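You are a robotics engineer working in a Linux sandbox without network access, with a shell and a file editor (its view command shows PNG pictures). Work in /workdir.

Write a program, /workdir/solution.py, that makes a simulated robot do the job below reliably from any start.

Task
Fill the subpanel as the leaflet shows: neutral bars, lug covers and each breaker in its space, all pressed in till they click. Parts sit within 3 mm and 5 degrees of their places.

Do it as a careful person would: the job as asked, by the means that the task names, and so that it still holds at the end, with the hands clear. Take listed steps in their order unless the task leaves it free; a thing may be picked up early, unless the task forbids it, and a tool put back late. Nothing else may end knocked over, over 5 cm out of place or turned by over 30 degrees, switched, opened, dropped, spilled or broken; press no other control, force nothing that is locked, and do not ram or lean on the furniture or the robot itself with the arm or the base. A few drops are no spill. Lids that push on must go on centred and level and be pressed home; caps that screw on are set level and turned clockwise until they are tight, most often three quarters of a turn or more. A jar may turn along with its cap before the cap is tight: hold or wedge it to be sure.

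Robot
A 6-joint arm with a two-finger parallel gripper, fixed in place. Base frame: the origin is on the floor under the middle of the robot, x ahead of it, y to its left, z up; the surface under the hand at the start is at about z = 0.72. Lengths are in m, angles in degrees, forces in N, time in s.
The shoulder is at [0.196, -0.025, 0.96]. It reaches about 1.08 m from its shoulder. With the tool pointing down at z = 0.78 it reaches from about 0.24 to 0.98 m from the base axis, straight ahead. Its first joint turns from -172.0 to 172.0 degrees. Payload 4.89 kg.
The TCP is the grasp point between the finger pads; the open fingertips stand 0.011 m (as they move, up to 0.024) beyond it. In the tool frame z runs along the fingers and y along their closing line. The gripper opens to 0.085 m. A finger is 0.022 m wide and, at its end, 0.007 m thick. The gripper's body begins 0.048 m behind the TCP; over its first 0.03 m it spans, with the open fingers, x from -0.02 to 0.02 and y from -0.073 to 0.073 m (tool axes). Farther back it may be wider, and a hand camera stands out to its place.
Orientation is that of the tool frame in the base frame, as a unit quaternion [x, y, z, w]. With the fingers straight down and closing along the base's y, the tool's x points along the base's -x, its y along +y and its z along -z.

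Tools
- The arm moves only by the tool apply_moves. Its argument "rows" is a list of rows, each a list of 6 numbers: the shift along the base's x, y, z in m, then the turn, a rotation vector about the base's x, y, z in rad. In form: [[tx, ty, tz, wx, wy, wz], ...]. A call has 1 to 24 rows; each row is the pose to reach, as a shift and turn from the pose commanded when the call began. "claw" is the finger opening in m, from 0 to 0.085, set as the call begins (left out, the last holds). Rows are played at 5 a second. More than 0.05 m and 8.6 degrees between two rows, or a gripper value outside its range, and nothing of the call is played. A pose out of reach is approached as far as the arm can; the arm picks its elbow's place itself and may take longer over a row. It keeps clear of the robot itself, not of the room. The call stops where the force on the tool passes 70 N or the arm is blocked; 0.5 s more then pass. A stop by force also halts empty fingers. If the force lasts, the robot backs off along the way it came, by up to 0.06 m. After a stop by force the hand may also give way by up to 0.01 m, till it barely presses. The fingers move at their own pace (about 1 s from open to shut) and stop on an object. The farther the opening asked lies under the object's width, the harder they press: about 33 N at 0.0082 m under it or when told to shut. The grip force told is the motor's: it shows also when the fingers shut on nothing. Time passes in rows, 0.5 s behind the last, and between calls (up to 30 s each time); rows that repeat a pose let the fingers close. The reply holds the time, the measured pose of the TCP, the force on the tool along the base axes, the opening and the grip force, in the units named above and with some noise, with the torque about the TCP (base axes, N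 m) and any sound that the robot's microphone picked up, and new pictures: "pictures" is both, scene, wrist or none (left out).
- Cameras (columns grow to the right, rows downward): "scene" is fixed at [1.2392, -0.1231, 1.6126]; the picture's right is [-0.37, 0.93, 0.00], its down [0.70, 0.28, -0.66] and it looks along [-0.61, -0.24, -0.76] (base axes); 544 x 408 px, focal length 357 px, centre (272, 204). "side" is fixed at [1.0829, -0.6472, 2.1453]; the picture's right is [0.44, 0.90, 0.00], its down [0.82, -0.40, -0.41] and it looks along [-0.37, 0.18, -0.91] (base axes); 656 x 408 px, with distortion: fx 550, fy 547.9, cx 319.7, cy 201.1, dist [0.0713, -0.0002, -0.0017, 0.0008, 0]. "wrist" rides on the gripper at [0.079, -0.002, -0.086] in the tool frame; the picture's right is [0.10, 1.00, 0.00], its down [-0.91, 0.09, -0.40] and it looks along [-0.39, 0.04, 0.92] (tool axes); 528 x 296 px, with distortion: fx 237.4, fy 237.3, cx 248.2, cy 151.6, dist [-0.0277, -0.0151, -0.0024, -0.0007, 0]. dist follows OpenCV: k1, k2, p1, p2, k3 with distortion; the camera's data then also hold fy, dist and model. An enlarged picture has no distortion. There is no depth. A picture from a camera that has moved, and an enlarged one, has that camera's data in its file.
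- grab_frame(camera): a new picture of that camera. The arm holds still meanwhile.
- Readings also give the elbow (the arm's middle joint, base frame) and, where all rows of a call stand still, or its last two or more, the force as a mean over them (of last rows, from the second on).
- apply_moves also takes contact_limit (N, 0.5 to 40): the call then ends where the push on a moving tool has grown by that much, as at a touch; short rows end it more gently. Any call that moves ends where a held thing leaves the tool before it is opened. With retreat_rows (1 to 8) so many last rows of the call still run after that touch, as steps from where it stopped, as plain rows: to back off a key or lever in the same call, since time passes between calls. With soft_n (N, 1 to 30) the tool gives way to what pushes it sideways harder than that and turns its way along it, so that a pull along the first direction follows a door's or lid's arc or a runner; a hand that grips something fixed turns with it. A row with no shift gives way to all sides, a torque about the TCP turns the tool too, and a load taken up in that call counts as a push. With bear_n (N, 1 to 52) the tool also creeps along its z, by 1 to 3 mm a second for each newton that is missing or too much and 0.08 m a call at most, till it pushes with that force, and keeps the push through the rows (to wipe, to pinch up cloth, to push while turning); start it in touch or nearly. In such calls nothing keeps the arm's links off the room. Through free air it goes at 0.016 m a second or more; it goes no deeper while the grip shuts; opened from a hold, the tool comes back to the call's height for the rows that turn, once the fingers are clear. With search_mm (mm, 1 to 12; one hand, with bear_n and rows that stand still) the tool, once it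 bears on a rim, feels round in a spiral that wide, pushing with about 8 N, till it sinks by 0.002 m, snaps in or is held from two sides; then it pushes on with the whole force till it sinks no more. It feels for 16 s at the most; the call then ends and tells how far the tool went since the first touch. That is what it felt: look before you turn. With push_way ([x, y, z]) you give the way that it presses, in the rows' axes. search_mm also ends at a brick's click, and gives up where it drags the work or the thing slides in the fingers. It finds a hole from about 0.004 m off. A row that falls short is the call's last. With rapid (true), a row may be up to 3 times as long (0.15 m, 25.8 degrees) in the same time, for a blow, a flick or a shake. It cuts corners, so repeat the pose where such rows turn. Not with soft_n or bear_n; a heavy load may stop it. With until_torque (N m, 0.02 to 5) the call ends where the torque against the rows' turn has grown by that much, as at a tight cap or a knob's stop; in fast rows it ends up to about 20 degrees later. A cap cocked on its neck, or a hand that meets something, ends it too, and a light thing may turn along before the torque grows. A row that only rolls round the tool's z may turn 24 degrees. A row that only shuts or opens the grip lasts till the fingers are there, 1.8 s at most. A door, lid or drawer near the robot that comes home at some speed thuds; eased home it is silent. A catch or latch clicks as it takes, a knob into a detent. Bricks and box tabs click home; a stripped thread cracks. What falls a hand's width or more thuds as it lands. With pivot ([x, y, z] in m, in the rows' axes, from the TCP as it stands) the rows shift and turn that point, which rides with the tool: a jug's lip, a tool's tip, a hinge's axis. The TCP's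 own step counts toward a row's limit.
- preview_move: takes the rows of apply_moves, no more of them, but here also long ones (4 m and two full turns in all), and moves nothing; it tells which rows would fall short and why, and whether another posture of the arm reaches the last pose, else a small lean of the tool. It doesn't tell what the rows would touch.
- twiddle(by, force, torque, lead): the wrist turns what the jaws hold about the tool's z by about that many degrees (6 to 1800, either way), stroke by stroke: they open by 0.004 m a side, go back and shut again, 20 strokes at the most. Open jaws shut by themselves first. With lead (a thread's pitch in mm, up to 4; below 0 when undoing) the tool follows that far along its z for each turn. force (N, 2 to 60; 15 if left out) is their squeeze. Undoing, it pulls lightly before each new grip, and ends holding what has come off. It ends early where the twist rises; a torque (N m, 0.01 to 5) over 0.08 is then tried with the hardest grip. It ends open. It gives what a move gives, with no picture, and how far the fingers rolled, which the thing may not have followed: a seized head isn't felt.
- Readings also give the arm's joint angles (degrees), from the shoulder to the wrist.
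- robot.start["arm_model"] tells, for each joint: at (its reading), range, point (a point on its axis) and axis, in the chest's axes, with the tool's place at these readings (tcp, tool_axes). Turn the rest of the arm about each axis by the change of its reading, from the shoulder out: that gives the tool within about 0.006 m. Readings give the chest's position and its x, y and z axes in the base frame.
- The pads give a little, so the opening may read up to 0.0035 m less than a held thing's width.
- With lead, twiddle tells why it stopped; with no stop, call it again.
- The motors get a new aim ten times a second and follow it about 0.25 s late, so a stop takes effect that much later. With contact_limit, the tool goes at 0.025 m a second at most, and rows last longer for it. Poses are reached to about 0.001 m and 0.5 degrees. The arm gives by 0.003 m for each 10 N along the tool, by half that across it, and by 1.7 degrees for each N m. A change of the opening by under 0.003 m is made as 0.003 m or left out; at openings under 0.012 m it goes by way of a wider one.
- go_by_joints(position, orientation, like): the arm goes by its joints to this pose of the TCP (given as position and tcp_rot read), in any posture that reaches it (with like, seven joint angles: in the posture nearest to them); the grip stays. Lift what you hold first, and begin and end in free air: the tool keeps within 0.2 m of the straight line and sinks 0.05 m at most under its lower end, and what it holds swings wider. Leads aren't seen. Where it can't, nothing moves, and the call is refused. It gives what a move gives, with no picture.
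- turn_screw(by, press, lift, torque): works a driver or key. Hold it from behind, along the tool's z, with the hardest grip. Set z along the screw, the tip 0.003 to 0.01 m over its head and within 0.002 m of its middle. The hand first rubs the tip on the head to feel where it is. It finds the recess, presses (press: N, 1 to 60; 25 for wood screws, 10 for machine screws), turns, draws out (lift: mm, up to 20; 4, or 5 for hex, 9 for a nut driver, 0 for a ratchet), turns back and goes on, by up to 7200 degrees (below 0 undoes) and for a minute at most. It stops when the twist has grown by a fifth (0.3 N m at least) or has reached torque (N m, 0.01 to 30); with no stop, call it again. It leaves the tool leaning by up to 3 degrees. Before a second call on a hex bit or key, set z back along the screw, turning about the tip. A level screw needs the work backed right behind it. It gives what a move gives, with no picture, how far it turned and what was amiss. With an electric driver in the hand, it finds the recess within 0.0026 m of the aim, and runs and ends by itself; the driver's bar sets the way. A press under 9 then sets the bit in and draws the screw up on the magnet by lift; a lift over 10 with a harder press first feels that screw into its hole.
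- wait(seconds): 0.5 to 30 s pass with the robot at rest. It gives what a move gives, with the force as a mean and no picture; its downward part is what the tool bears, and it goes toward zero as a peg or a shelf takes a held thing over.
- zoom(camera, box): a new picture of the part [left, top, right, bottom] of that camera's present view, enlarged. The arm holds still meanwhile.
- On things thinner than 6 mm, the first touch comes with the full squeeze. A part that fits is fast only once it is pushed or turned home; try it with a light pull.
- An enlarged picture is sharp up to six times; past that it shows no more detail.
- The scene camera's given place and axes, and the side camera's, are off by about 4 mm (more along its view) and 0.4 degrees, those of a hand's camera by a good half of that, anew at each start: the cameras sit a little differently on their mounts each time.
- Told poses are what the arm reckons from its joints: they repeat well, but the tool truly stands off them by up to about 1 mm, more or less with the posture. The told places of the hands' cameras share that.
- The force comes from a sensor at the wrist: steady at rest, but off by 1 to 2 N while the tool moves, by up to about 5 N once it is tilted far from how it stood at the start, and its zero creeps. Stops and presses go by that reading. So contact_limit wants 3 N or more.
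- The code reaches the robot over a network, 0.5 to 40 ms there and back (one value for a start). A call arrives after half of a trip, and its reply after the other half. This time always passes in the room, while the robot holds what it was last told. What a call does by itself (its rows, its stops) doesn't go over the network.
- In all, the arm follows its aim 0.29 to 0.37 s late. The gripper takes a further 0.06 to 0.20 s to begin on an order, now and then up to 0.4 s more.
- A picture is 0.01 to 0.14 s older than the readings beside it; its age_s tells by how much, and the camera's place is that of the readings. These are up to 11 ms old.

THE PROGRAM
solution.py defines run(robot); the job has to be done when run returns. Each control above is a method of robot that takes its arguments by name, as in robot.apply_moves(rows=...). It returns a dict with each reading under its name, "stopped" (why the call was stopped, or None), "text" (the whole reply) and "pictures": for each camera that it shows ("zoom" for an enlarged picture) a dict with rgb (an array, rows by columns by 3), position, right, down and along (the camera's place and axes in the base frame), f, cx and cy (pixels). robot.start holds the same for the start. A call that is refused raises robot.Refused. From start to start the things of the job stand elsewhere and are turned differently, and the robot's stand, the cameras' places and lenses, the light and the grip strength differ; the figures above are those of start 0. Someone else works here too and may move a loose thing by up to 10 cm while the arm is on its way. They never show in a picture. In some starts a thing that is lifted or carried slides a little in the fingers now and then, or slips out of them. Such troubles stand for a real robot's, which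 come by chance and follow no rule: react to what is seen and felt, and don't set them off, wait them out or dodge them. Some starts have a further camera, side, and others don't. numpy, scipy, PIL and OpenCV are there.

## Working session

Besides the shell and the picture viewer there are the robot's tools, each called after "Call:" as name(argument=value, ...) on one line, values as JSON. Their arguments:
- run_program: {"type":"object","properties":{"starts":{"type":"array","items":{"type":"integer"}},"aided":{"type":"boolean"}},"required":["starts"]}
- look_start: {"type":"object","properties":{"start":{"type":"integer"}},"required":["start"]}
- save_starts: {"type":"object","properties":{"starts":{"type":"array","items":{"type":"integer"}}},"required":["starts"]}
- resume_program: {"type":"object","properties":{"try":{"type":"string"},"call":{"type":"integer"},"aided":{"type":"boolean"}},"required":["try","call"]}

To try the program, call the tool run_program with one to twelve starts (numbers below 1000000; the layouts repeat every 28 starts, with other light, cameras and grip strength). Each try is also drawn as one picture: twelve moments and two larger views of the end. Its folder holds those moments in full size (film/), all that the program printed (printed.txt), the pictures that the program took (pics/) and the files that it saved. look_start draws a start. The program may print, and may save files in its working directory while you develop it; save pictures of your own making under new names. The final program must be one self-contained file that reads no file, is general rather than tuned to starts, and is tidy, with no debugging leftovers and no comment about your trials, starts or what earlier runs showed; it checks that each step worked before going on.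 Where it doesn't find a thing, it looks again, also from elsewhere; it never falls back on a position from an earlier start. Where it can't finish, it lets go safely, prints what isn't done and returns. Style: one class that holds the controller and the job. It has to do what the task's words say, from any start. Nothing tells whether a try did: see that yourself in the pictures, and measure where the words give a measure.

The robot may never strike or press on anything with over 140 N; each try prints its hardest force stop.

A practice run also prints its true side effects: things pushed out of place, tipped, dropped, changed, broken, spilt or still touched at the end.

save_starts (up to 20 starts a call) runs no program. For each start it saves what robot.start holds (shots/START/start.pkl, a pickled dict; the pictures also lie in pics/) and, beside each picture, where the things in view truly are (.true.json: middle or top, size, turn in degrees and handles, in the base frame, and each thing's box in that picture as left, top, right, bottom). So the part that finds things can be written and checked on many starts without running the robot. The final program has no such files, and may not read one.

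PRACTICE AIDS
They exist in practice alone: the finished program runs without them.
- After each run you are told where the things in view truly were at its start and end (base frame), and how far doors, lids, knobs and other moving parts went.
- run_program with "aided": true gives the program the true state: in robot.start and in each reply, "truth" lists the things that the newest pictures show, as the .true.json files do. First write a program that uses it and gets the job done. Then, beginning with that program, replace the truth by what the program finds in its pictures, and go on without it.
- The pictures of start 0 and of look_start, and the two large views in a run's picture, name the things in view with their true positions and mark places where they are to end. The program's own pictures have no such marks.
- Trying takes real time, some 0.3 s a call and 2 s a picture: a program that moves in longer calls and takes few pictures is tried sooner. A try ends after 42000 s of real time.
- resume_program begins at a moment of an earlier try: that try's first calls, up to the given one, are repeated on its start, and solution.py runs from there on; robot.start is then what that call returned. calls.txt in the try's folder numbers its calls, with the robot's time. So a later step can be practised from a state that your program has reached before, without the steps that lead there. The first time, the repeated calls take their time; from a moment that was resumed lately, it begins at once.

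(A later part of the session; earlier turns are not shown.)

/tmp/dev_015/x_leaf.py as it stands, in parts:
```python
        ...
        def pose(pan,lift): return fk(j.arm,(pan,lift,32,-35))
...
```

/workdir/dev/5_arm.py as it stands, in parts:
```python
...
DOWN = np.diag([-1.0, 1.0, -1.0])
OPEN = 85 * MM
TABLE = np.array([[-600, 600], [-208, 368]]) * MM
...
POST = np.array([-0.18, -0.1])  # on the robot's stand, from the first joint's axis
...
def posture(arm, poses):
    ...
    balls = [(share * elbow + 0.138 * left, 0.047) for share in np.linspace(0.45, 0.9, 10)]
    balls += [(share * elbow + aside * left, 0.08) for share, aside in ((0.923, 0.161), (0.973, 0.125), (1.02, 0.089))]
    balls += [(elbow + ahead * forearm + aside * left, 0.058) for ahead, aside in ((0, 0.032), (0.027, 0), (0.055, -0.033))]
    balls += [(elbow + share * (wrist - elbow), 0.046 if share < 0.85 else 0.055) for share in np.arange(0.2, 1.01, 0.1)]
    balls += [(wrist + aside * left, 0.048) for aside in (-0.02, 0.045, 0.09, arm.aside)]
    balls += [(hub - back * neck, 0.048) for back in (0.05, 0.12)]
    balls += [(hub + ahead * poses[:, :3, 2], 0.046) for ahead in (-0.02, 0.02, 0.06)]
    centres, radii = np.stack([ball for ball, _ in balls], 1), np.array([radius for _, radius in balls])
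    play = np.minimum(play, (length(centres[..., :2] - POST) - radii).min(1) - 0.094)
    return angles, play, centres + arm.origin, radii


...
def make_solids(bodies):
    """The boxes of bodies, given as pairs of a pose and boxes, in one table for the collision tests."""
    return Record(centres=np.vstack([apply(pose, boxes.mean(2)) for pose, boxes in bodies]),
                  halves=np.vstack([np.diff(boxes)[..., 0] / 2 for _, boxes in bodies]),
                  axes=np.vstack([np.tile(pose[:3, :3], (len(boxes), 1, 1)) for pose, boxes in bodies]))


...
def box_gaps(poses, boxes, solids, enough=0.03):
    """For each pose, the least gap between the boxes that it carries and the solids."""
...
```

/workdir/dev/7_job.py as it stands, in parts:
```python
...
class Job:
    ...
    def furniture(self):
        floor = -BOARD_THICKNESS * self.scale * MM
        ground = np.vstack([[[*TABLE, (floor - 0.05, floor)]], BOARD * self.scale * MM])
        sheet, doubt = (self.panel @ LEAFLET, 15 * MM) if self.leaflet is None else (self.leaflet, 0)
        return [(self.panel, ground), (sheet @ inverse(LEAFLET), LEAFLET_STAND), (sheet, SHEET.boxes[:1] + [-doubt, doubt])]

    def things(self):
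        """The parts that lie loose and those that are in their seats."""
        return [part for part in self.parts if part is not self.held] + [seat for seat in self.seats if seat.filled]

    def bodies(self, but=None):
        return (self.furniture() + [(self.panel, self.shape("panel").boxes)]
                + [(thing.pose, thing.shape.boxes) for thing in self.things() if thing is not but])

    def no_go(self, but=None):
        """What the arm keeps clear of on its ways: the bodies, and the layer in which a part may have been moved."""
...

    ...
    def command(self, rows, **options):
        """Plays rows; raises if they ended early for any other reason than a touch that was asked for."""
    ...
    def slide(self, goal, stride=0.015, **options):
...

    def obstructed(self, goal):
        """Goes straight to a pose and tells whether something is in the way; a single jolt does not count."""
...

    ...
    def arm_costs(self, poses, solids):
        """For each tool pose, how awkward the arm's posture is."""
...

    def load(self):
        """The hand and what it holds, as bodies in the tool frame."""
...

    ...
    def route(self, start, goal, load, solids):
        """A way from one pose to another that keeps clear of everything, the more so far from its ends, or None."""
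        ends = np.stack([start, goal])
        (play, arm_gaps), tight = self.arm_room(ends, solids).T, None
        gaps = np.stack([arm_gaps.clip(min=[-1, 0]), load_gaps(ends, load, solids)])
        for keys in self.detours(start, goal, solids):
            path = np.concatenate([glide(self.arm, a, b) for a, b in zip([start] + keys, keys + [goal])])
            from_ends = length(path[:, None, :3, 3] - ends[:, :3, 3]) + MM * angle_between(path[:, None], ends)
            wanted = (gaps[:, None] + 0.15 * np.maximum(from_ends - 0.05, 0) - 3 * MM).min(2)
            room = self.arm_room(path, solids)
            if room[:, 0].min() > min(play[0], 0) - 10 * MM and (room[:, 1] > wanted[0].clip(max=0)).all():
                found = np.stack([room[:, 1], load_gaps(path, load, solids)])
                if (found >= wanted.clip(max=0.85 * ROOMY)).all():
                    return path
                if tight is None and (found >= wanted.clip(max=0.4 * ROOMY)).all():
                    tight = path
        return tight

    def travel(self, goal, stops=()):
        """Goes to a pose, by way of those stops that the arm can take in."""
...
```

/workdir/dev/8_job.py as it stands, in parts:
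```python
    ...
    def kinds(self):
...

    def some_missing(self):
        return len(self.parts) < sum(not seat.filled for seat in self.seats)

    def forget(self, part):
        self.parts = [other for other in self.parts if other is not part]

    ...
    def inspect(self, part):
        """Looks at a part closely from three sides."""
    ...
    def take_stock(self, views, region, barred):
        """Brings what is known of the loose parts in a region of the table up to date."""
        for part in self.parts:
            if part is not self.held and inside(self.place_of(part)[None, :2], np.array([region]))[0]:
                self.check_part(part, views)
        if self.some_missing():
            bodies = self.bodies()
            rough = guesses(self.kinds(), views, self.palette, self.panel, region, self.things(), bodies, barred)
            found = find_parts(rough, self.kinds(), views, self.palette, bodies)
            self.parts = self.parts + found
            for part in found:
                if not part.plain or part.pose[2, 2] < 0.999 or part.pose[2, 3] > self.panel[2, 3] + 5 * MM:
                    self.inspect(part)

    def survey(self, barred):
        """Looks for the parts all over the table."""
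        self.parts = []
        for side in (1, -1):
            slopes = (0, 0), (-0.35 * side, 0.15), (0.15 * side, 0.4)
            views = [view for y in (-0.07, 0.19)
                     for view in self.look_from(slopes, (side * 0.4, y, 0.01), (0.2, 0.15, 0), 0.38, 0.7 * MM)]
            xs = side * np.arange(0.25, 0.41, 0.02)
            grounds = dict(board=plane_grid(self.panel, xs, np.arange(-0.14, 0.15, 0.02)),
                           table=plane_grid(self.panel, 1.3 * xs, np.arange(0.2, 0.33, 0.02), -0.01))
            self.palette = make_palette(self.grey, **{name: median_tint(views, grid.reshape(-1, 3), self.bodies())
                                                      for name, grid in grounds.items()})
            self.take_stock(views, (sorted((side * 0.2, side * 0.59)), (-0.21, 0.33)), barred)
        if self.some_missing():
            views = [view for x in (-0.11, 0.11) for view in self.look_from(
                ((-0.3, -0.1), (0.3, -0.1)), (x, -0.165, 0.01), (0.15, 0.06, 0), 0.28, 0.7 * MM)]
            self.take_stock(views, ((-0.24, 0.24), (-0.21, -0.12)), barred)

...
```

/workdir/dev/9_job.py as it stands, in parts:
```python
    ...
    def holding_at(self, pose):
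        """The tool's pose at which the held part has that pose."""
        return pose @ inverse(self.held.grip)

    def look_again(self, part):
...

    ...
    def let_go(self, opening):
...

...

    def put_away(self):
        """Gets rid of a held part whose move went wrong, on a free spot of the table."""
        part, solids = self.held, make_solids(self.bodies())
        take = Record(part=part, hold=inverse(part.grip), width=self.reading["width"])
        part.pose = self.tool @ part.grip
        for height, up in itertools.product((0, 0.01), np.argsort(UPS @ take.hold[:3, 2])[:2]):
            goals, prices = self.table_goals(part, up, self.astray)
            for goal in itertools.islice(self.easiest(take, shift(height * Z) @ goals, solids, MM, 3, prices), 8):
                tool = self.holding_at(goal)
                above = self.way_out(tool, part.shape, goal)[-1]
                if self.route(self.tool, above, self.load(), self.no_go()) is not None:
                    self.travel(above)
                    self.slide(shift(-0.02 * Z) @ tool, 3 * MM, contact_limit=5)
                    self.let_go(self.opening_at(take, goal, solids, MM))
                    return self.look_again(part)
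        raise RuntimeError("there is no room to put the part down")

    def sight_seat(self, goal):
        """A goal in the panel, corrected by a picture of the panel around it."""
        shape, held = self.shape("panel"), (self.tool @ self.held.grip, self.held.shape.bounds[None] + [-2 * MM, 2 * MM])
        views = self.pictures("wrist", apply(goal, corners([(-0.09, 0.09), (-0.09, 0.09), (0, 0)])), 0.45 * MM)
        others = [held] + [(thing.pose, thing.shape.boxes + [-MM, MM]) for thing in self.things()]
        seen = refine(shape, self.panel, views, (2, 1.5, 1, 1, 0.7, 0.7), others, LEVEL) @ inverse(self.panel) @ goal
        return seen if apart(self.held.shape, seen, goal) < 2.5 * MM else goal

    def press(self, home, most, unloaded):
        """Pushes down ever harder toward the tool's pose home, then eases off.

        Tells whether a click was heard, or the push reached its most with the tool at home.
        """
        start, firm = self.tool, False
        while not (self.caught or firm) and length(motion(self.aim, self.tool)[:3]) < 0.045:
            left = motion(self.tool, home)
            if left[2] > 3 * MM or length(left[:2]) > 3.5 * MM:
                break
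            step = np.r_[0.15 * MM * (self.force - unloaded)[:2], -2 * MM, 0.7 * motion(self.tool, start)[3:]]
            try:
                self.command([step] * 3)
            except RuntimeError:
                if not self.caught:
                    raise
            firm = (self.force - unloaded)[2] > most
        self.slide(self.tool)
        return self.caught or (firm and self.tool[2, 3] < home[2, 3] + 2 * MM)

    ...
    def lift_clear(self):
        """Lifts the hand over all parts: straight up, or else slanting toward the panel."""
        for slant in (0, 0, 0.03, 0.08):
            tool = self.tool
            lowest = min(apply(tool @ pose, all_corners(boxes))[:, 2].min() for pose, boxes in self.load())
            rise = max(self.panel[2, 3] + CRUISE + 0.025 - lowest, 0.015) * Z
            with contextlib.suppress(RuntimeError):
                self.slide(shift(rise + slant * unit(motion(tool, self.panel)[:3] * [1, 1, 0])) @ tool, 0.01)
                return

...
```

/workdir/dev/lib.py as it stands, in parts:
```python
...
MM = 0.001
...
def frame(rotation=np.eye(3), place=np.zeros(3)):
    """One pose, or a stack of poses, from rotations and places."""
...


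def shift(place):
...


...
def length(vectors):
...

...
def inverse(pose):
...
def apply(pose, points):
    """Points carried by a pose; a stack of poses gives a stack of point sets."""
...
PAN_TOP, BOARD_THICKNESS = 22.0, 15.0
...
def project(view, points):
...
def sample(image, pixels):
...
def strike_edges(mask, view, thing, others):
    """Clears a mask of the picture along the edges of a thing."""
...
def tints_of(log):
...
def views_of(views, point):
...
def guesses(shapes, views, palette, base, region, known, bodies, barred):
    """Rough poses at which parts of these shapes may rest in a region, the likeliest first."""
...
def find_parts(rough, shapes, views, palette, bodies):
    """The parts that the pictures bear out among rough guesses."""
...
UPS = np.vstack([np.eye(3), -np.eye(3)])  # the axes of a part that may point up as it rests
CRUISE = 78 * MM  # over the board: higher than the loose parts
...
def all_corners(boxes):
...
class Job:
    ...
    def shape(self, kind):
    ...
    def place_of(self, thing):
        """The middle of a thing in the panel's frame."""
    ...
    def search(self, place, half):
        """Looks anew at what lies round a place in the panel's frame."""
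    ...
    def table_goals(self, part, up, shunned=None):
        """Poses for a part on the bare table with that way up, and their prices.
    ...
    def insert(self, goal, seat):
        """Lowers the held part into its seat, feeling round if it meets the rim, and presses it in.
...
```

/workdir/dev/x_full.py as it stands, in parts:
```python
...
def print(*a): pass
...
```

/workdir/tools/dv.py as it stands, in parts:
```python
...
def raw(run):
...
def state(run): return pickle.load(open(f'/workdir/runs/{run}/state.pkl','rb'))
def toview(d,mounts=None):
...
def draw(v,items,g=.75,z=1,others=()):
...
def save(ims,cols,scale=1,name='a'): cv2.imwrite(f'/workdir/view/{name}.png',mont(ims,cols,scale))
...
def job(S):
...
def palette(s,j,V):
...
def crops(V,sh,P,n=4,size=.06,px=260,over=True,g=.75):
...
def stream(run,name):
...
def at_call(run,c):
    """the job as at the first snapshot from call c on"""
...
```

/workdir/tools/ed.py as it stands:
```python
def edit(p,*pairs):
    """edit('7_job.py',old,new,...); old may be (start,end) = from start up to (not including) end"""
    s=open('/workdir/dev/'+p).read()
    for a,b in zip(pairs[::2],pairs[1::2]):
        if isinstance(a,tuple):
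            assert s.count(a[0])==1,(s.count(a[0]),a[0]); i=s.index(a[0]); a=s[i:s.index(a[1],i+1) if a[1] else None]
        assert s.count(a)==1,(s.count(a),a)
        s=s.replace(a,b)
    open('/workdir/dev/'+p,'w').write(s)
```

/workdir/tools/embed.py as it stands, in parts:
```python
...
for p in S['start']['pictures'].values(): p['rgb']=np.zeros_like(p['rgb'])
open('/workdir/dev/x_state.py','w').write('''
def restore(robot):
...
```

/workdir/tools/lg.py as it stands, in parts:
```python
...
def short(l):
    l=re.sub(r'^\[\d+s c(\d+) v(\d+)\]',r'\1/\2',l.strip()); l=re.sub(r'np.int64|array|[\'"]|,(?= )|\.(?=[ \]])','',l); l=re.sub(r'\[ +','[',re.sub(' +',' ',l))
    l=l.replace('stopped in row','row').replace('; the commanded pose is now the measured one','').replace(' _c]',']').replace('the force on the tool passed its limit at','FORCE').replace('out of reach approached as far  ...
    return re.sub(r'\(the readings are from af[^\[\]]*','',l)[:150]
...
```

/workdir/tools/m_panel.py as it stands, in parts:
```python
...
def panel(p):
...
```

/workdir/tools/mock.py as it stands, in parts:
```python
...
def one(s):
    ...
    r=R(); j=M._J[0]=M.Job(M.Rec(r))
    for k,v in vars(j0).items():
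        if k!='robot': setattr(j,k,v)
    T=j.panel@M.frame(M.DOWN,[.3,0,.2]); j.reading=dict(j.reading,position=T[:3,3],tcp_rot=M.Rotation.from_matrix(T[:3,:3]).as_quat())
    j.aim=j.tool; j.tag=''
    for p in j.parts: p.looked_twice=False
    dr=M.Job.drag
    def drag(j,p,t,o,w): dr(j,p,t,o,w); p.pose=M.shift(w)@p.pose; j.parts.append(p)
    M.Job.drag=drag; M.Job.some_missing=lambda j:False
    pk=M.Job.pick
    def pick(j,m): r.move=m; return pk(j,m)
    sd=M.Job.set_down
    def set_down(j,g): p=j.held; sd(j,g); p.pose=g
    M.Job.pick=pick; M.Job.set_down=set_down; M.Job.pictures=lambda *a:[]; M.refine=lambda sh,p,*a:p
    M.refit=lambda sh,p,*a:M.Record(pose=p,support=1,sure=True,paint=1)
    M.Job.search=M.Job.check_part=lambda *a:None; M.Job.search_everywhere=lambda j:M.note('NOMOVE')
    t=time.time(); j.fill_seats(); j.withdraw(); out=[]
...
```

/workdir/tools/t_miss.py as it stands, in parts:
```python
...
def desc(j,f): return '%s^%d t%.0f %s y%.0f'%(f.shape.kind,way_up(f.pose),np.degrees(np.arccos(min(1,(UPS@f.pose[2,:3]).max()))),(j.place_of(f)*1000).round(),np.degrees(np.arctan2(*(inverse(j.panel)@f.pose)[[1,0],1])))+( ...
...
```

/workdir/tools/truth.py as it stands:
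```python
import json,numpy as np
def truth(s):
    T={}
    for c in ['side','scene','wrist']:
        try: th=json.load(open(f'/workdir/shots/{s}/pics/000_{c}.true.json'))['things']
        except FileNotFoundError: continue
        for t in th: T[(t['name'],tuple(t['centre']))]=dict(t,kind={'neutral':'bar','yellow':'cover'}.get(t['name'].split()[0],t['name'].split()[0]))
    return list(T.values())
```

View /workdir/runs/021_start37/film.png

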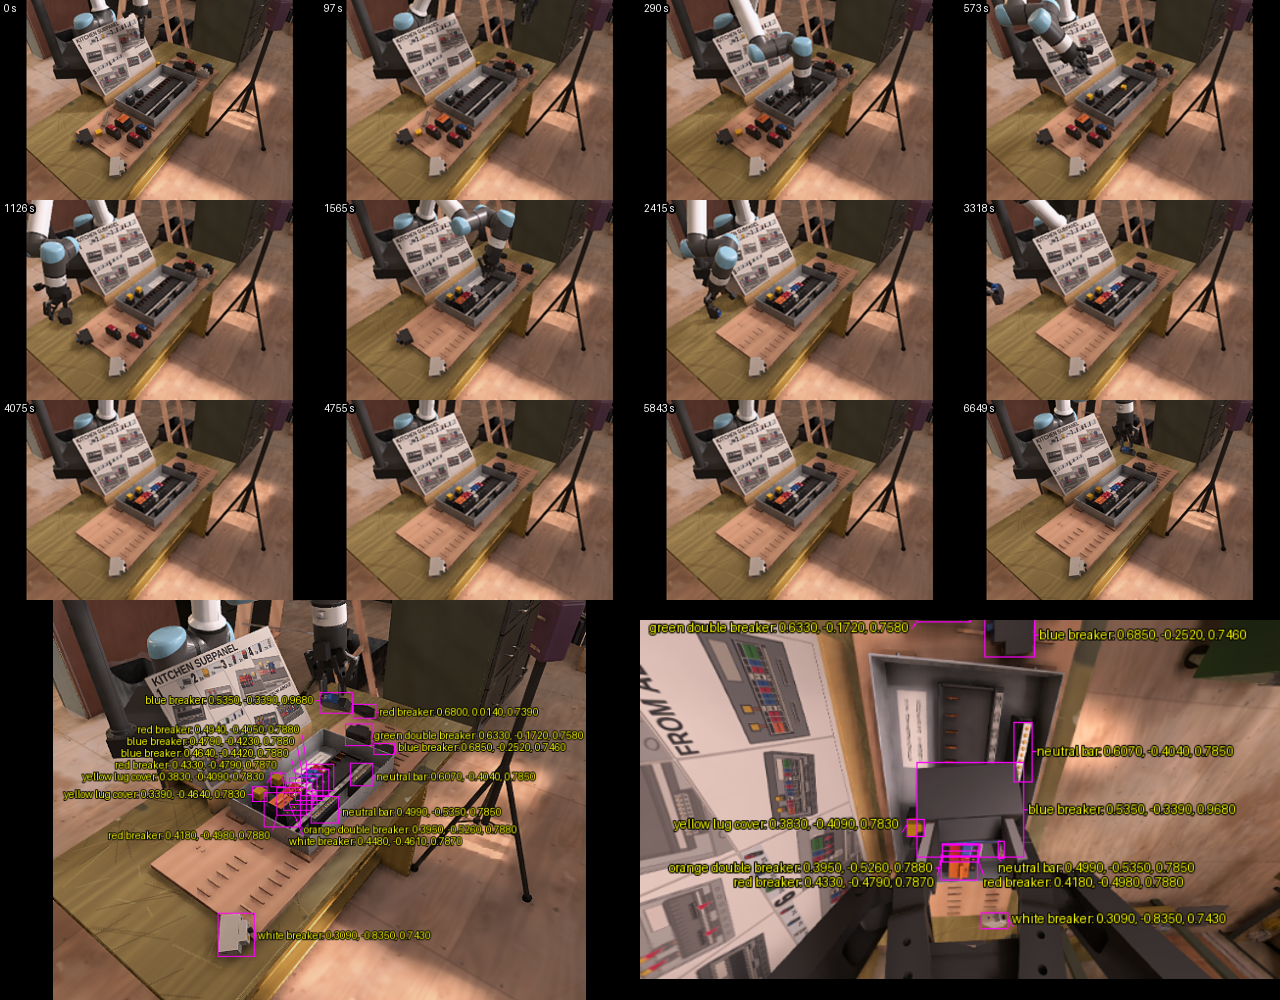

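```bash
cd /workdir && python3 tools/lg.py 021_start30 136 145 | cut -c1-130; sed -n 141,146p runs/021_start30/calls.txt | tr '\n' ' '; echo; grep -n "limit at" runs/021_start30/log.txt | grep ERR | sed 's/stopped in row//; s/the force on the tool passed its limit at//; s/(the readings[^[]*//' | cut -c1-220;  python3 tools/lg.py 021_start30 2458 2480 | cut -c1-110; cat > /tmp/a.py <<'EOF'
import sys; sys.path.insert(0,'/workdir/tools')
from dv import *
run='021_start30'; R=raw(run); S=state(run)
j=at_call(run,163); p=[p for p in j.parts if p.shape.kind=='bar' and abs(j.place_of(p)[0])<.2][0]
P=inverse(j.panel)@p.pose; print((j.place_of(p)*1000).round(1),P[:3,:3].round(2).tolist(),j.scale)
save([draw(toview(R[i],S['mounts']),[(p.shape,p.pose)]) for i in (87,88,89)],3,.8)
EOF
python3 /tmp/a.py
```

```text
138/78 fit approach bar sup 0.81 p0.40 n138 (-0.0 0.3 -0.4|2.2 0.0 -0.0) w32.6 true [0.2 -0.4 0.8]
142/79 fit measure_grip bar sup 0.71 p0.65 n86 (-0.0 -0.2 -0.1|0.0 -0.1 -0.1) w11.8 true [0.5 0.1 0.5]
142/79 SEAT lean 15 gap 30
144/79 ! [row 21: SLIP] [-0.2 0.5 -0.4]
144/79 ERR row 21: SLIP; the commanded pose is now the measured on [<lambda> insert carry travel _f] [-46 -91 112]
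141 259.4 s apply_moves 142 259.4 s zoom 143 264.5 s apply_moves 144 269.3 s apply_moves 145 270.8 s apply_moves 146 274.2 s apply_moves 
627:[6754s c2475 v1159] ERR  1:  70 N ['<lambda>', 'insert', 'press', 'slide', '_f', '_c'] [114.  -1.  87.]
2458/1158 at (-0.8 -0.2 11.1|0.4 -0.0 0.1) F [-1 -1 1] T
2459/1158 at (-0.4 -0.3 16.7|0.4 -0.0 -0.1) F [-0 -0 1]
2460/1159 fit measure_grip blue sup 0.71 p0.93 n134 (0.1 -0.1 -0.3|-0.0 0.0 0.0) w43.7 true [0.3 0.8 -0 ]
2461/1159 at (-0.4 -1.2 16.3|-0.2 -0.0 0.5) F [0 -0 1]
2462/1159 at (-0.6 -0.8 8.7|-0.2 -0.0 0.5) F [-1 -1 3] T
2463/1159 at (-0.6 -0.8 8.7|-0.2 -0.0 0.5) F [-0 0 6]
2464/1159 at (-0.8 -0.8 8.0|-0.2 -0.0 0.5) F [0 1 9]
2465/1159 at (-0.8 -0.8 7.5|-0.2 -0.0 0.5) F [0 2 12]
2466/1159 at (-0.6 -0.8 6.9|-0.3 0.1 0.5) F [-1 1 15]
2467/1159 at (-0.5 -0.9 6.7|-0.2 -0.0 0.3) F [-2 1 18]
2468/1159 at (-0.7 -0.8 6.6|-0.3 -0.1 0.3) F [-0 1 23]
2469/1159 at (-0.7 -1.0 5.0|-0.3 -0.2 0.3) F [-0 1 25]
2470/1159 at (-0.7 -1.0 4.9|-0.3 0.0 0.3) F [1 2 27]
2471/1159 at (-0.8 -1.0 4.8|-0.4 0.2 0.4) F [1 3 31]
2472/1159 at (-0.4 -1.0 3.9|-0.2 0.1 0.6) F [0 3 34]
2473/1159 at (-0.5 -1.0 3.9|-0.2 0.1 0.6) F [1 0 37]
2474/1159 at (-0.6 -0.9 2.1|-0.3 0.0 0.8) F [1 1 40] snap
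2475/1159 ! [row 1: FORCE 70 N ] [0.7 -1.3 5.2]
2475/1159 ERR row 1: FORCE 70 N [<lambda> insert press slide _f] [114 -1 87]
2476/1159 ! [heard: pop] [0.4 -0.2 0.7]
2476/1159 PUT AWAY
[-91.4 -69.9  10. ] [[1.0, 0.0, 0.01], [0.01, -0.0, -1.0], [-0.0, 1.0, -0.0]] 0.9944454584184284
```

View /workdir/view/a.png

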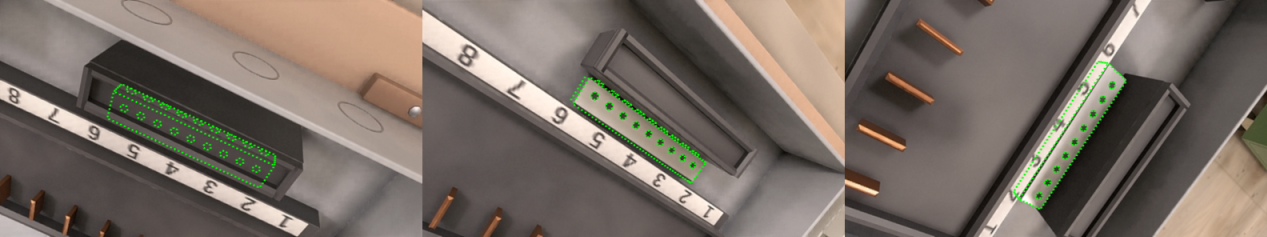

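```bash
cd /workdir && grep -n -B1 -A1 "! .*limit at" runs/021_start30/log.txt | sed 's/stopped in row//; s/the force on the tool passed its limit at//; s/(the readings[^[]*//' | cut -c1-130; python3 tools/slips.py runs/021_*; cat tools/t_miss.py; grep -n "search\|survey\|CHAOS\|inspect" runs/021_start61/log.txt | sed -n 8,22p | cut -c1-100
```

```text
472-[5245s c1870 v879]       at (-0.5 -0.7 4.5|-0.4 -0.2 0.4) F [ 1.  0. 33.]  
473:[5247s c1871 v879]    ! [' 3:  70 N [1.3, -1.5, 0.8]
474-[5249s c1872 v879]       at (-0.8 -0.6 0.6|-0.0 -0.5 0.0) F [ 0. -1.  2.]  snap
--
559-[6501s c2376 v1139]       at (-0.7 -0.9 4.5|-0.3 -0.2 0.0) F [ 2.  2. 38.]  
560:[6503s c2377 v1139]    ! [' 3:  81 N [-0.6, 0.9, 3.4]
561-[6505s c2378 v1139]       at (-0.4 -0.7 0.5|-0.1 -0.3 -0.0) F [ 0. -0.  2.]  snap
--
625-[6753s c2474 v1159]       at (-0.6 -0.9 2.1|-0.3 0.0 0.8) F [ 1.  1. 40.]  snap
626:[6754s c2475 v1159]    ! [' 1:  70 N [0.7, -1.3, 5.2]
627-[6754s c2475 v1159] ERR  1:  70 N ['<lambda>', 'insert', 'press', 'slide', '_f', '_c'] [114.  -1.  87.]
--
739-[7333s c2712 v1233]       at (-0.9 -0.3 3.6|-0.0 0.3 0.3) F [ 1.  2. 40.]  
740:[7335s c2713 v1233]    ! [' 3:  92 N [0.7, -0.7, 2.4]
741-[7337s c2714 v1233]       at (-1.0 -0.3 -0.5|0.0 0.4 0.3) F [ 0. -1.  2.]  snap
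021_start30 60 picks SLIP1:ba^3L75 r21 SLIP1:re^2L0 r10 SLIP0:re^3L45 r6 slide2:bl[0.7, 0.2, -3.4] c1699 slide2:re[1.0, -0.1, -4.6] c1821 SLIP0:wh^0L45 r6 SLIP1:bl^2L0 r13 SLIP1:bl^2L0 r8
021_start37 70 picks SLIP1:or^2L0 r8 slide1:or[-4.3, 0.2, 0.8] c625 SLIP0:re^2L0 r6 SLIP0:re^3L21 r7 SLIP2:bl^3L45 r6
021_start53 34 picks 
021_start61 43 picks 
"""t_miss.py run v0 v1 call x y [barred]: why is the part near x,y (mm) not found?"""
import sys; sys.path.insert(0,'/workdir/tools')
from dv import *
def load(run,v0,v1,call):
    j=at_call(run,call); R=raw(run); V=[toview(d,j.mounts) for d in R[v0:v1]]
    fixed = [Record(shape=j.shape("panel"), pose=j.panel)] + [seat for seat in j.seats if seat.filled]
    for view, thing in itertools.product(V, fixed): strike_edges(view.fresh, view, thing, j.furniture()[1:])
    return j,V
def desc(j,f): return '%s^%d t%.0f %s y%.0f'%(f.shape.kind,way_up(f.pose),np.degrees(np.arccos(min(1,(UPS@f.pose[2,:3]).max()))),(j.place_of(f)*1000).round(),np.degrees(np.arctan2(*(inverse(j.panel)@f.pose)[[1,0],1])))+(' sup%.2f paint%.2f n%d'%(f.support,f.paint,f.count) if hasattr(f,'support') else ' m%.2f'%f.merit)
def miss(j,V,xy,half=.14,barred=[]):
    xy=np.array(xy)*MM; j.parts=[p for p in j.parts if length(j.place_of(p)[:2]-xy)>.02]; B=j.bodies()
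    region=np.clip(xy[:,None]+np.array([-1,1])*half,TABLE[:,:1],TABLE[:,1:]); out=[]
    for g in guesses(j.kinds(),V,j.palette,j.panel,region,j.things(),B,barred):
        if length(j.place_of(g)[:2]-xy)<.04:
            near=views_of(V,apply(g.pose,g.shape.centre))
            first=sighting(g.shape,draw_in(g.shape,g.pose,near,B,(3,1.5)),near,j.palette,B)
            f=settle(alike(g.shape,j.kinds()),first.pose,near,j.palette,B); out.append(f)
            print(desc(j,g),'| %.2f |'%first.support,desc(j,f),'ov%.2f'%overlap(f,B),rests(f,B))
            if len(out)>5: break
    return out
if __name__=='__main__':
    a=sys.argv; j,V=load(a[1],*map(int,a[2:5])); miss(j,V,(float(a[5]),float(a[6])))
14:[293s c156 v91] search 16 parts of 16 co^2@44,12 wh^0@35,17 wh^0@-41,-15 ba^4@-28,9
62:[450s c229 v105] CHAOS ba [-6.  0. 85.]
64:[540s c251 v116] inspect 15 parts of 15 co^2@44,12 wh^0@35,17 wh^0@-41,-15
65:[540s c251 v116] search 15 parts of 15 co^2@44,12 wh^0@35,17 wh^0@-41,-15
70:[554s c259 v118] CHAOS ba [86.  0. 85.]
72:[636s c281 v129] inspect 15 parts of 15 co^2@44,12 wh^0@35,17 wh^0@-41,-15
73:[636s c281 v129] search 15 parts of 15 co^2@44,12 wh^0@35,17 wh^0@-41,-15
78:[656s c291 v131] CHAOS ba [ 76.  -6. 106.]
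80:[752s c313 v142] inspect 16 parts of 15 co^2@44,12 wh^0@35,17 wh^0@-41,-15 ba^5@8,12
81:[761s c319 v145] inspect 15 parts of 15 co^2@44,12 wh^0@35,17 wh^0@-41,-15
82:[761s c319 v145] search 15 parts of 15 co^2@44,12 wh^0@35,17 wh^0@-41,-15
155:[962s c417 v165] CHAOS or [111.  -0.  85.]
157:[1037s c435 v175] search 11 parts of 12 wh^0@35,17 wh^0@-41,-15
158:[1095s c473 v204] inspect 5 parts of 12 wh^0@35,17
159:[1143s c507 v225] inspect 11 parts of 12 wh^0@35,17 wh^0@-41,-15
```

```bash
cd /workdir
cat > /tmp/e.py <<'EOF'
import sys; sys.path.insert(0,'/workdir/tools')
from ed import edit
edit('5_arm.py',
"""    play = np.minimum(play, (length(centres[..., :2] - POST) - radii).min(1) - 0.094)
""","""    play = np.minimum(play, length(np.linspace(elbow, wrist, 9)[..., :2] - POST).min(0) - 0.159)
""")
edit('7_job.py',"room[:, 0].min() > min(play[0], 0) - 10 * MM","room[:, 0].min() > min(play[0], -9 * MM) - MM")
edit('9_job.py',("    def put_away(self):","    def sight_seat"),
'''    def put_away(self):
        """Lowers a part, however it is held, onto a free spot of the table."""
        part, solids, hand = self.held, make_solids(self.bodies()), self.hand(OPEN, 0)
        part.pose = self.tool @ part.grip
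        goals, prices = self.table_goals(part, (UPS @ part.grip[2, :3]).argmin(), self.astray)
        tools = np.concatenate([self.holding_at(goals), goals @ frame(goals[0, :3, :3].T @ DOWN)])
        floor = self.panel[2, 3] - BOARD_THICKNESS * self.scale * MM
        tools[:, 2, 3] += floor + 3 * MM - apply(tools, all_corners(hand))[..., 2].min(1)
        costs = np.r_[prices, prices + 20] + self.arm_costs(tools, solids)
        costs[box_gaps(tools, hand, solids) < 2 * MM] = np.inf
        for tool in tools[np.argsort(costs)[:min(np.isfinite(costs).sum(), 60):3]]:
            above = shift(0.15 * Z) @ tool
            if self.route(self.tool, above, self.load(), self.no_go()) is not None:
                self.travel(above)
                self.obstructed(tool)
                self.slide(self.tool)
                self.let_go(self.reading["width"] + 25 * MM)
                return self.look_again(part)
        raise RuntimeError("there is no room to put the part down")

''',
("            try:\n                self.command([step] * 3)","        return self.caught or (firm"),
'''            with self.jolt_allowed():
                self.command([step] * 3)
            firm = (self.force - unloaded)[2] > most
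        with self.jolt_allowed():
            self.slide(self.tool)
''',
"    def press(self, home, most, unloaded):",
'''    @contextlib.contextmanager
    def jolt_allowed(self):
        """A stop is no failure if it comes from the jolt with which a part clicks home."""
        try:
            yield
        except RuntimeError:
            if not self.caught:
                raise

    def press(self, home, most, unloaded):''',
"            rise = max(self.panel[2, 3] + CRUISE + 0.025 - lowest, 0.015) * Z\n",
"            height = lowest - self.panel[2, 3]\n            rise = max(CRUISE + 0.025 - height, 0.015 * (height < 0.2)) * Z\n")
EOF
python3 /tmp/e.py && python3 dev/build.py dev dev/x_full.py && cat > tools/t_search.py <<'EOF'
"""t_search.py [-q] run[:call].. : redo each recorded search offline; compare with the truth"""
import sys; sys.path.insert(0,'/workdir/tools')
from dv import *
from t_miss import desc
def searches(run):
    R=raw(run); out=[]
    for tag,g in itertools.groupby(range(len(R)),lambda i:R[i]['tag']):
        g=list(g)
        if tag!='search': continue
        calls=sorted({d['call'] for d in stream(run,'snaps')})
        for c,h in itertools.groupby(g,lambda i:max(c for c in calls if c<R[i]['call'])): out.append((c,list(h)))
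    return R,out
def setup(run,R,c,idx):
    d=[d for d in stream(run,'snaps') if d['call']==c][-1]; j=job(state(run)); j.shapes={}
    j.parts=[Record(shape=j.shape(k),pose=P,looked_twice=False) for k,P in d['parts']]
    for s,(f,k) in zip(j.seats,d['seats']): s.filled,s.clicked,s.shape=f,k,j.shape(s.shape.kind)
    j.grips={s.shape.kind:0 for s in j.seats}
    V=[toview(R[i],j.mounts) for i in idx]
    fixed = [Record(shape=j.shape("panel"), pose=j.panel)] + [seat for seat in j.seats if seat.filled]
    for view, thing in itertools.product(V, fixed): strike_edges(view.fresh, view, thing, j.furniture()[1:])
    T=[]
    for i in idx:
        t=R[i]['truth']; t=t['things'] if isinstance(t,dict) else t
        for x in t or []:
            if 'centre' in x and re.search('bar|cover|breaker',x['name']) and all(length(np.array(x['centre'])-y['centre'])>.004 for y in T): T.append(x)
    T=[t for t in T if all(length(apply(p.pose,p.shape.centre)-t['centre'])>.006 for p in j.things())]
    return j,V,T
if __name__=='__main__':
  for a in sys.argv[1:]:
    run,_,only=a.partition(':'); R,S=searches(run); line=[]
    for c,idx in S:
        if only and str(c) not in only.split(','): continue
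        j,V,T=setup(run,R,c,idx)
        for t in T:
            c3=np.array(t['centre']); xy=apply(inverse(j.panel),c3)
            if len(views_of(V,c3))<4: continue
            region=np.clip(xy[:2,None]+np.array([-1,1])*.14,TABLE[:,:1],TABLE[:,1:]); n=len(j.parts); old=list(j.parts)
            j.parts=[p for p in j.parts if length(j.place_of(p)-xy)>.03]; B=j.bodies(); K=getattr(j,'missing_kinds',j.kinds)()
            F=find_parts(guesses(K,V,j.palette,j.panel,region,j.things(),B,[]),K,V,j.palette,B)
            hit=[f for f in F if length(j.place_of(f)-xy)<.005 and f.shape.kind in t['name']]
            line.append(('%d:%s'%(c,'P' if hit[0].plain else 's') if hit else '[%d MISS %s %s t%.0f]'%(c,t['name'][:6],(xy*1000).round(),t.get('tilt',0)))+''.join('<%s>'%desc(j,f) for f in F if not any(f is h for h in hit)))
            j.parts=old
    print(run,re.sub(r'\.(?=[ \]])| (?= )','',' '.join(line)),flush=True)
EOF
time (echo 021_start30 021_start37 021_start53 021_start61 | xargs -n1 -P2 python3 tools/t_search.py)
```

```text
Still running in the background as job /tmp/bash_jobs.1000/ec7e7ac596a7 (pid 7176).
```

```bash
cat /tmp/bash_jobs.1000/ec7e7ac596a7/stdout /tmp/bash_jobs.1000/ec7e7ac596a7/stderr; ps aux | grep t_search | head -5 | cut -c1-150; free -m
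```

```text
021_start37 329:P 400:P 438:P<red^5 t0 [-183 -0 31] y90 sup0.42 paint0.91 n276><bar^1 t0 [ -32 -124 13] y-103 sup0.52 paint0.54 n260> 637:P 665:P 778:P 885:P<bar^2 t26 [ -2 131 49] y90 sup0.57 paint0.35 n959><bar^5 t0 [78 48 41] y-90 sup0.45 paint0.82 n691><bar^3 t17 [ 38 -41 62] y-91 sup0.46 paint0.77 n572> 943:P<bar^5 t6 [86 47 42] y-90 sup0.52 paint0.84 n573> 1136:P 1162:P 1197:P 1297:P<red^5 t9 [ 78 -23 62] y1 sup0.51 paint0.92 n739><bar^5 t9 [ 41 -36 99] y-90 sup0.56 paint0.79 n445> 1370:P<bar^5 t34 [ 14 170 81] y-90 sup0.87 paint0.99 n320><bar^5 t34 [ 13 164 100] y90 sup0.66 paint0.64 n403> [1446 MISS blue b [-33 -46 66] t92]<bar^5 t6 [85 47 43] y-90 sup0.51 paint0.82 n604> [1561 MISS blue b [-33 -46 66] t92]<bar^5 t24 [ 46 -115 76] y90 sup0.52 paint0.47 n277>
agent     7185  0.0  0.0   3528  2404 ?        S    05:58   0:00 xargs -n1 -P2 python3 tools/t_search.py
agent     7414  0.0  0.0   4320  2668 ?        S    06:23   0:00 grep t_search
               total        used        free      shared  buff/cache   available
Mem:            3983        1395        2558          13         274        2588
Swap:              0           0           0
```

```bash
cd /workdir && kill -- -$(cat /tmp/bash_jobs.1000/ec7e7ac596a7/pid); cat > /tmp/e.py <<'EOF'
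import sys; sys.path.insert(0,'/workdir/tools')
from ed import edit
edit('8_job.py',("    def some_missing(self):","    def forget"),
'''    def missing(self, parts=None):
        """The shapes of whose size there are more empty seats than known parts."""
        def count(things, shape):
            return sum(np.allclose(thing.shape.bounds, shape.bounds) for thing in things)

        parts, empty = self.parts if parts is None else parts, [seat for seat in self.seats if not seat.filled]
        return [shape for shape in self.kinds() if count(parts, shape) < count(empty, shape)]

''',
("        if self.some_missing():\n            bodies = self.bodies()","    def survey"),
'''        if shapes := self.missing([part for part in self.parts if part.plain]):
            bodies = self.bodies()
            rough = guesses(shapes, views, self.palette, self.panel, region, self.things(), bodies, barred)
            found = find_parts(rough, shapes, views, self.palette, bodies)
            wanted = [shape.kind for shape in self.missing([part for part in self.parts + found if part.plain])]
            found = [part for part in found if part.plain or part.shape.kind in wanted]
            self.parts = self.parts + found
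            for part in found:
                if not part.plain or part.pose[2, 2] < 0.999 or part.pose[2, 3] > self.panel[2, 3] + 5 * MM:
                    self.inspect(part)

''')
for f in ('8_job.py','9_job.py'):
    s=open('/workdir/dev/'+f).read().replace('self.some_missing()','self.missing()'); open('/workdir/dev/'+f,'w').write(s)
EOF
python3 /tmp/e.py && sed -i 's/M.Job.some_missing=lambda j:False/M.Job.missing=lambda j:[]/' tools/mock.py && sed -i "s/K=getattr(j,'missing_kinds',j.kinds)()/K=j.missing() or j.kinds()/; s/looked_twice=False)/looked_twice=False,plain=True)/" tools/t_search.py tools/dv.py tools/embed.py && python3 dev/build.py dev dev/x_full.py && grep -n "search" runs/021_start53/log.txt | cut -c1-42 | tr '\n' ' ' | sed 's/\[[0-9]*s //g; s/ parts of /\//g; s/\] search//g' | cut -c1-700; echo; (python3 tools/t_miss.py 021_start61 165 175 418 111 0 > /tmp/o1 & python3 tools/t_miss.py 021_start53 115 123 283 170 0 > /tmp/o2; wait; cat /tmp/o1; echo; cat /tmp/o2; echo; python3 tools/t_miss.py 021_start37 503 513 1446 -33 -46)
```

```text
110:c304 v126 10/11 118:c421 v195 10/11 119:c433 v203 10/11 122:c457 v217 12/1 129:c485 v230 11/1 142:c529 v246 11/1 154:c566 v259 10/1 159:c665 v323 10/1 163:c697 v342 10/1 164:c711 v352 10/1 165:c723 v360 10/1 167:c741 v371 10/1 168:c753 v379 10/1 169:c765 v387 10/1 171:c784 v398 10/1 172:c800 v410 10/1 173:c812 v418 10/1 174:c827 v428 10/1 175:c839 v436 10/1 322:c1099 v502 3/4 326:c1191 v563 3/4 327:c1205 v573 3/4 328:c1217 v581 3/4 329:c1229 v589 3/4 331:c1247 v600 3/4 333:c1265 v611 3/4 334:c1277 v619 3/4 335:c1289 v627 3/4 336:c1305 v639 3/4 337:c1317 v647 3/4 338:c1332 v657 3/4 339:c1344 v665 3/4 369:c1491 v743 3/3 425:c1607 v774 1/1 

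red^5 t14 [124.  27.  59.] y-0 m0.33 | 0.38 | red^5 t7 [125.  25.  47.] y-177 sup0.41 paint0.81 n318 ov0.06 True
blue^5 t14 [124.  27.  59.] y-0 m0.33 | 0.38 | blue^5 t7 [125.  25.  47.] y-177 sup0.41 paint0.81 n318 ov0.06 True
red^5 t14 [97. 27. 64.] y180 m0.31 | 0.28 | red^5 t33 [101.  25.  57.] y-178 sup0.31 paint0.73 n345 ov0.00 True
blue^5 t14 [97. 27. 64.] y180 m0.31 | 0.28 | blue^5 t33 [101.  25.  57.] y-178 sup0.31 paint0.73 n345 ov0.00 True
orange^5 t0 [115.  10.  68.] y180 m0.28 | 0.26 | orange^5 t17 [126.  12.  42.] y4 sup0.30 paint0.39 n463 ov0.13 True
green^5 t0 [115.  10.  68.] y180 m0.28 | 0.26 | green^5 t17 [126.  12.  42.] y4 sup0.30 paint0.39 n463 ov0.13 True

orange^5 t14 [151.  -4.  38.] y-99 m0.26 | 0.21 | orange^5 t0 [158.  -5.  29.] y87 sup0.24 paint0.95 n167 ov0.28 True
green^5 t14 [151.  -4.  38.] y-99 m0.26 | 0.21 | green^5 t0 [158.  -5.  29.] y87 sup0.24 paint0.95 n167 ov0.28 True
red^5 t14 [167.  -7.  38.] y-108 m0.23 | 0.42 | red^5 t20 [170.  -2.  17.] y-108 sup0.48 paint0.99 n138 ov0.42 True
blue^5 t14 [167.  -7.  38.] y-108 m0.23 | 0.42 | blue^5 t20 [170.  -2.  17.] y-108 sup0.48 paint0.99 n138 ov0.42 True
red^3 t14 [153.   3.  43.] y-117 m0.23 | 0.41 | red^0 t40 [179.  -8.  54.] y-107 sup0.67 paint0.99 n157 ov0.01 True
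blue^3 t14 [153.   3.  43.] y-117 m0.23 | 0.41 | blue^0 t40 [179.  -8.  54.] y-107 sup0.67 paint0.99 n157 ov0.01 True

orange^5 t0 [-44. -66.  93.] y90 m0.27 | 0.21 | orange^5 t13 [-38. -53.  68.] y81 sup0.23 paint0.89 n248 ov0.10 True
green^5 t0 [-44. -66.  93.] y90 m0.27 | 0.21 | green^5 t13 [-38. -53.  68.] y81 sup0.23 paint0.89 n248 ov0.10 True
orange^5 t0 [-17. -81.  63.] y90 m0.21 | 0.05 | orange^2 t8 [ -4. -72.  61.] y85 sup0.05 paint0.00 n805 ov0.01 True
green^5 t0 [-17. -81.  63.] y90 m0.21 | 0.05 | orange^2 t8 [ -4. -72.  61.] y85 sup0.05 paint0.00 n805 ov0.01 True
green^1 t0 [-14. -81.  64.] y-90 m0.19 | 0.13 | orange^1 t25 [  5. -66.  54.] y111 sup0.15 paint0.00 n374 ov0.00 True
orange^1 t0 [-14. -81.  64.] y-90 m0.19 | 0.13 | orange^1 t25 [  5. -66.  54.] y111 sup0.15 paint0.00 n374 ov0.00 True
```

```bash
cd /workdir && cat > /tmp/a.py <<'EOF'
import sys; sys.path.insert(0,'/workdir/tools')
from t_search import *
ims=[]; cases=[]
for run,c0 in (('021_start61',417),('021_start53',282),('021_start53',550),('021_start37',1442),('021_start30',2200),('021_start30',550)):
    R,S=searches(run); c,idx=next(s for s in S if s[0]>=c0); j,V,T=setup(run,R,c,idx)
    for t in T:
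        c3=np.array(t['centre']); xy=apply(inverse(j.panel),c3)
        if abs(xy[0])<.3:
            print(run,c,t['name'],(xy*1000).round(),t.get('tilt'),len(views_of(V,c3)))
            ims+=crops(V,Record(centre=np.zeros(3)),shift(c3),5,.07,230,False)
    if c0==417:
        px=np.array([sample(v.log,project(v,(c3+[0,0,.023]+.012*j.panel[:3,1])[None]))[0] for v in views_of(V,c3)]); print((tints_of(px)-j.grey).round(2).tolist(), j.palette['board'][0]-j.grey, j.palette['table'][0]-j.grey)
save(ims,5,1)
EOF
python3 /tmp/a.py
```

```text
021_start61 421 orange double breaker [114.  -9.  62.] 16 5
[[0.10999999940395355, -0.14000000059604645, 0.5400000214576721], [0.1599999964237213, -0.03999999910593033, -0.23000000417232513], [0.15000000596046448, -0.25, 0.5600000023841858], [0.09000000357627869, -0.25, 0.6000000238418579], [0.03999999910593033, -0.11999999731779099, 0.6800000071525574]] [ 0.18 -0.18  0.32] [ 0.07 -0.24  0.34]
021_start53 286 red breaker [177.  -8.  59.] 44 3
021_start53 554 red breaker [-127.  -65.   83.] 71 7
021_start37 1446 blue breaker [-33. -46.  66.] 92 8
021_start30 2204 white breaker [-164.  -92.   44.] 87 4
021_start30 554 yellow lug cover [223.   1.  12.] 0 8
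```

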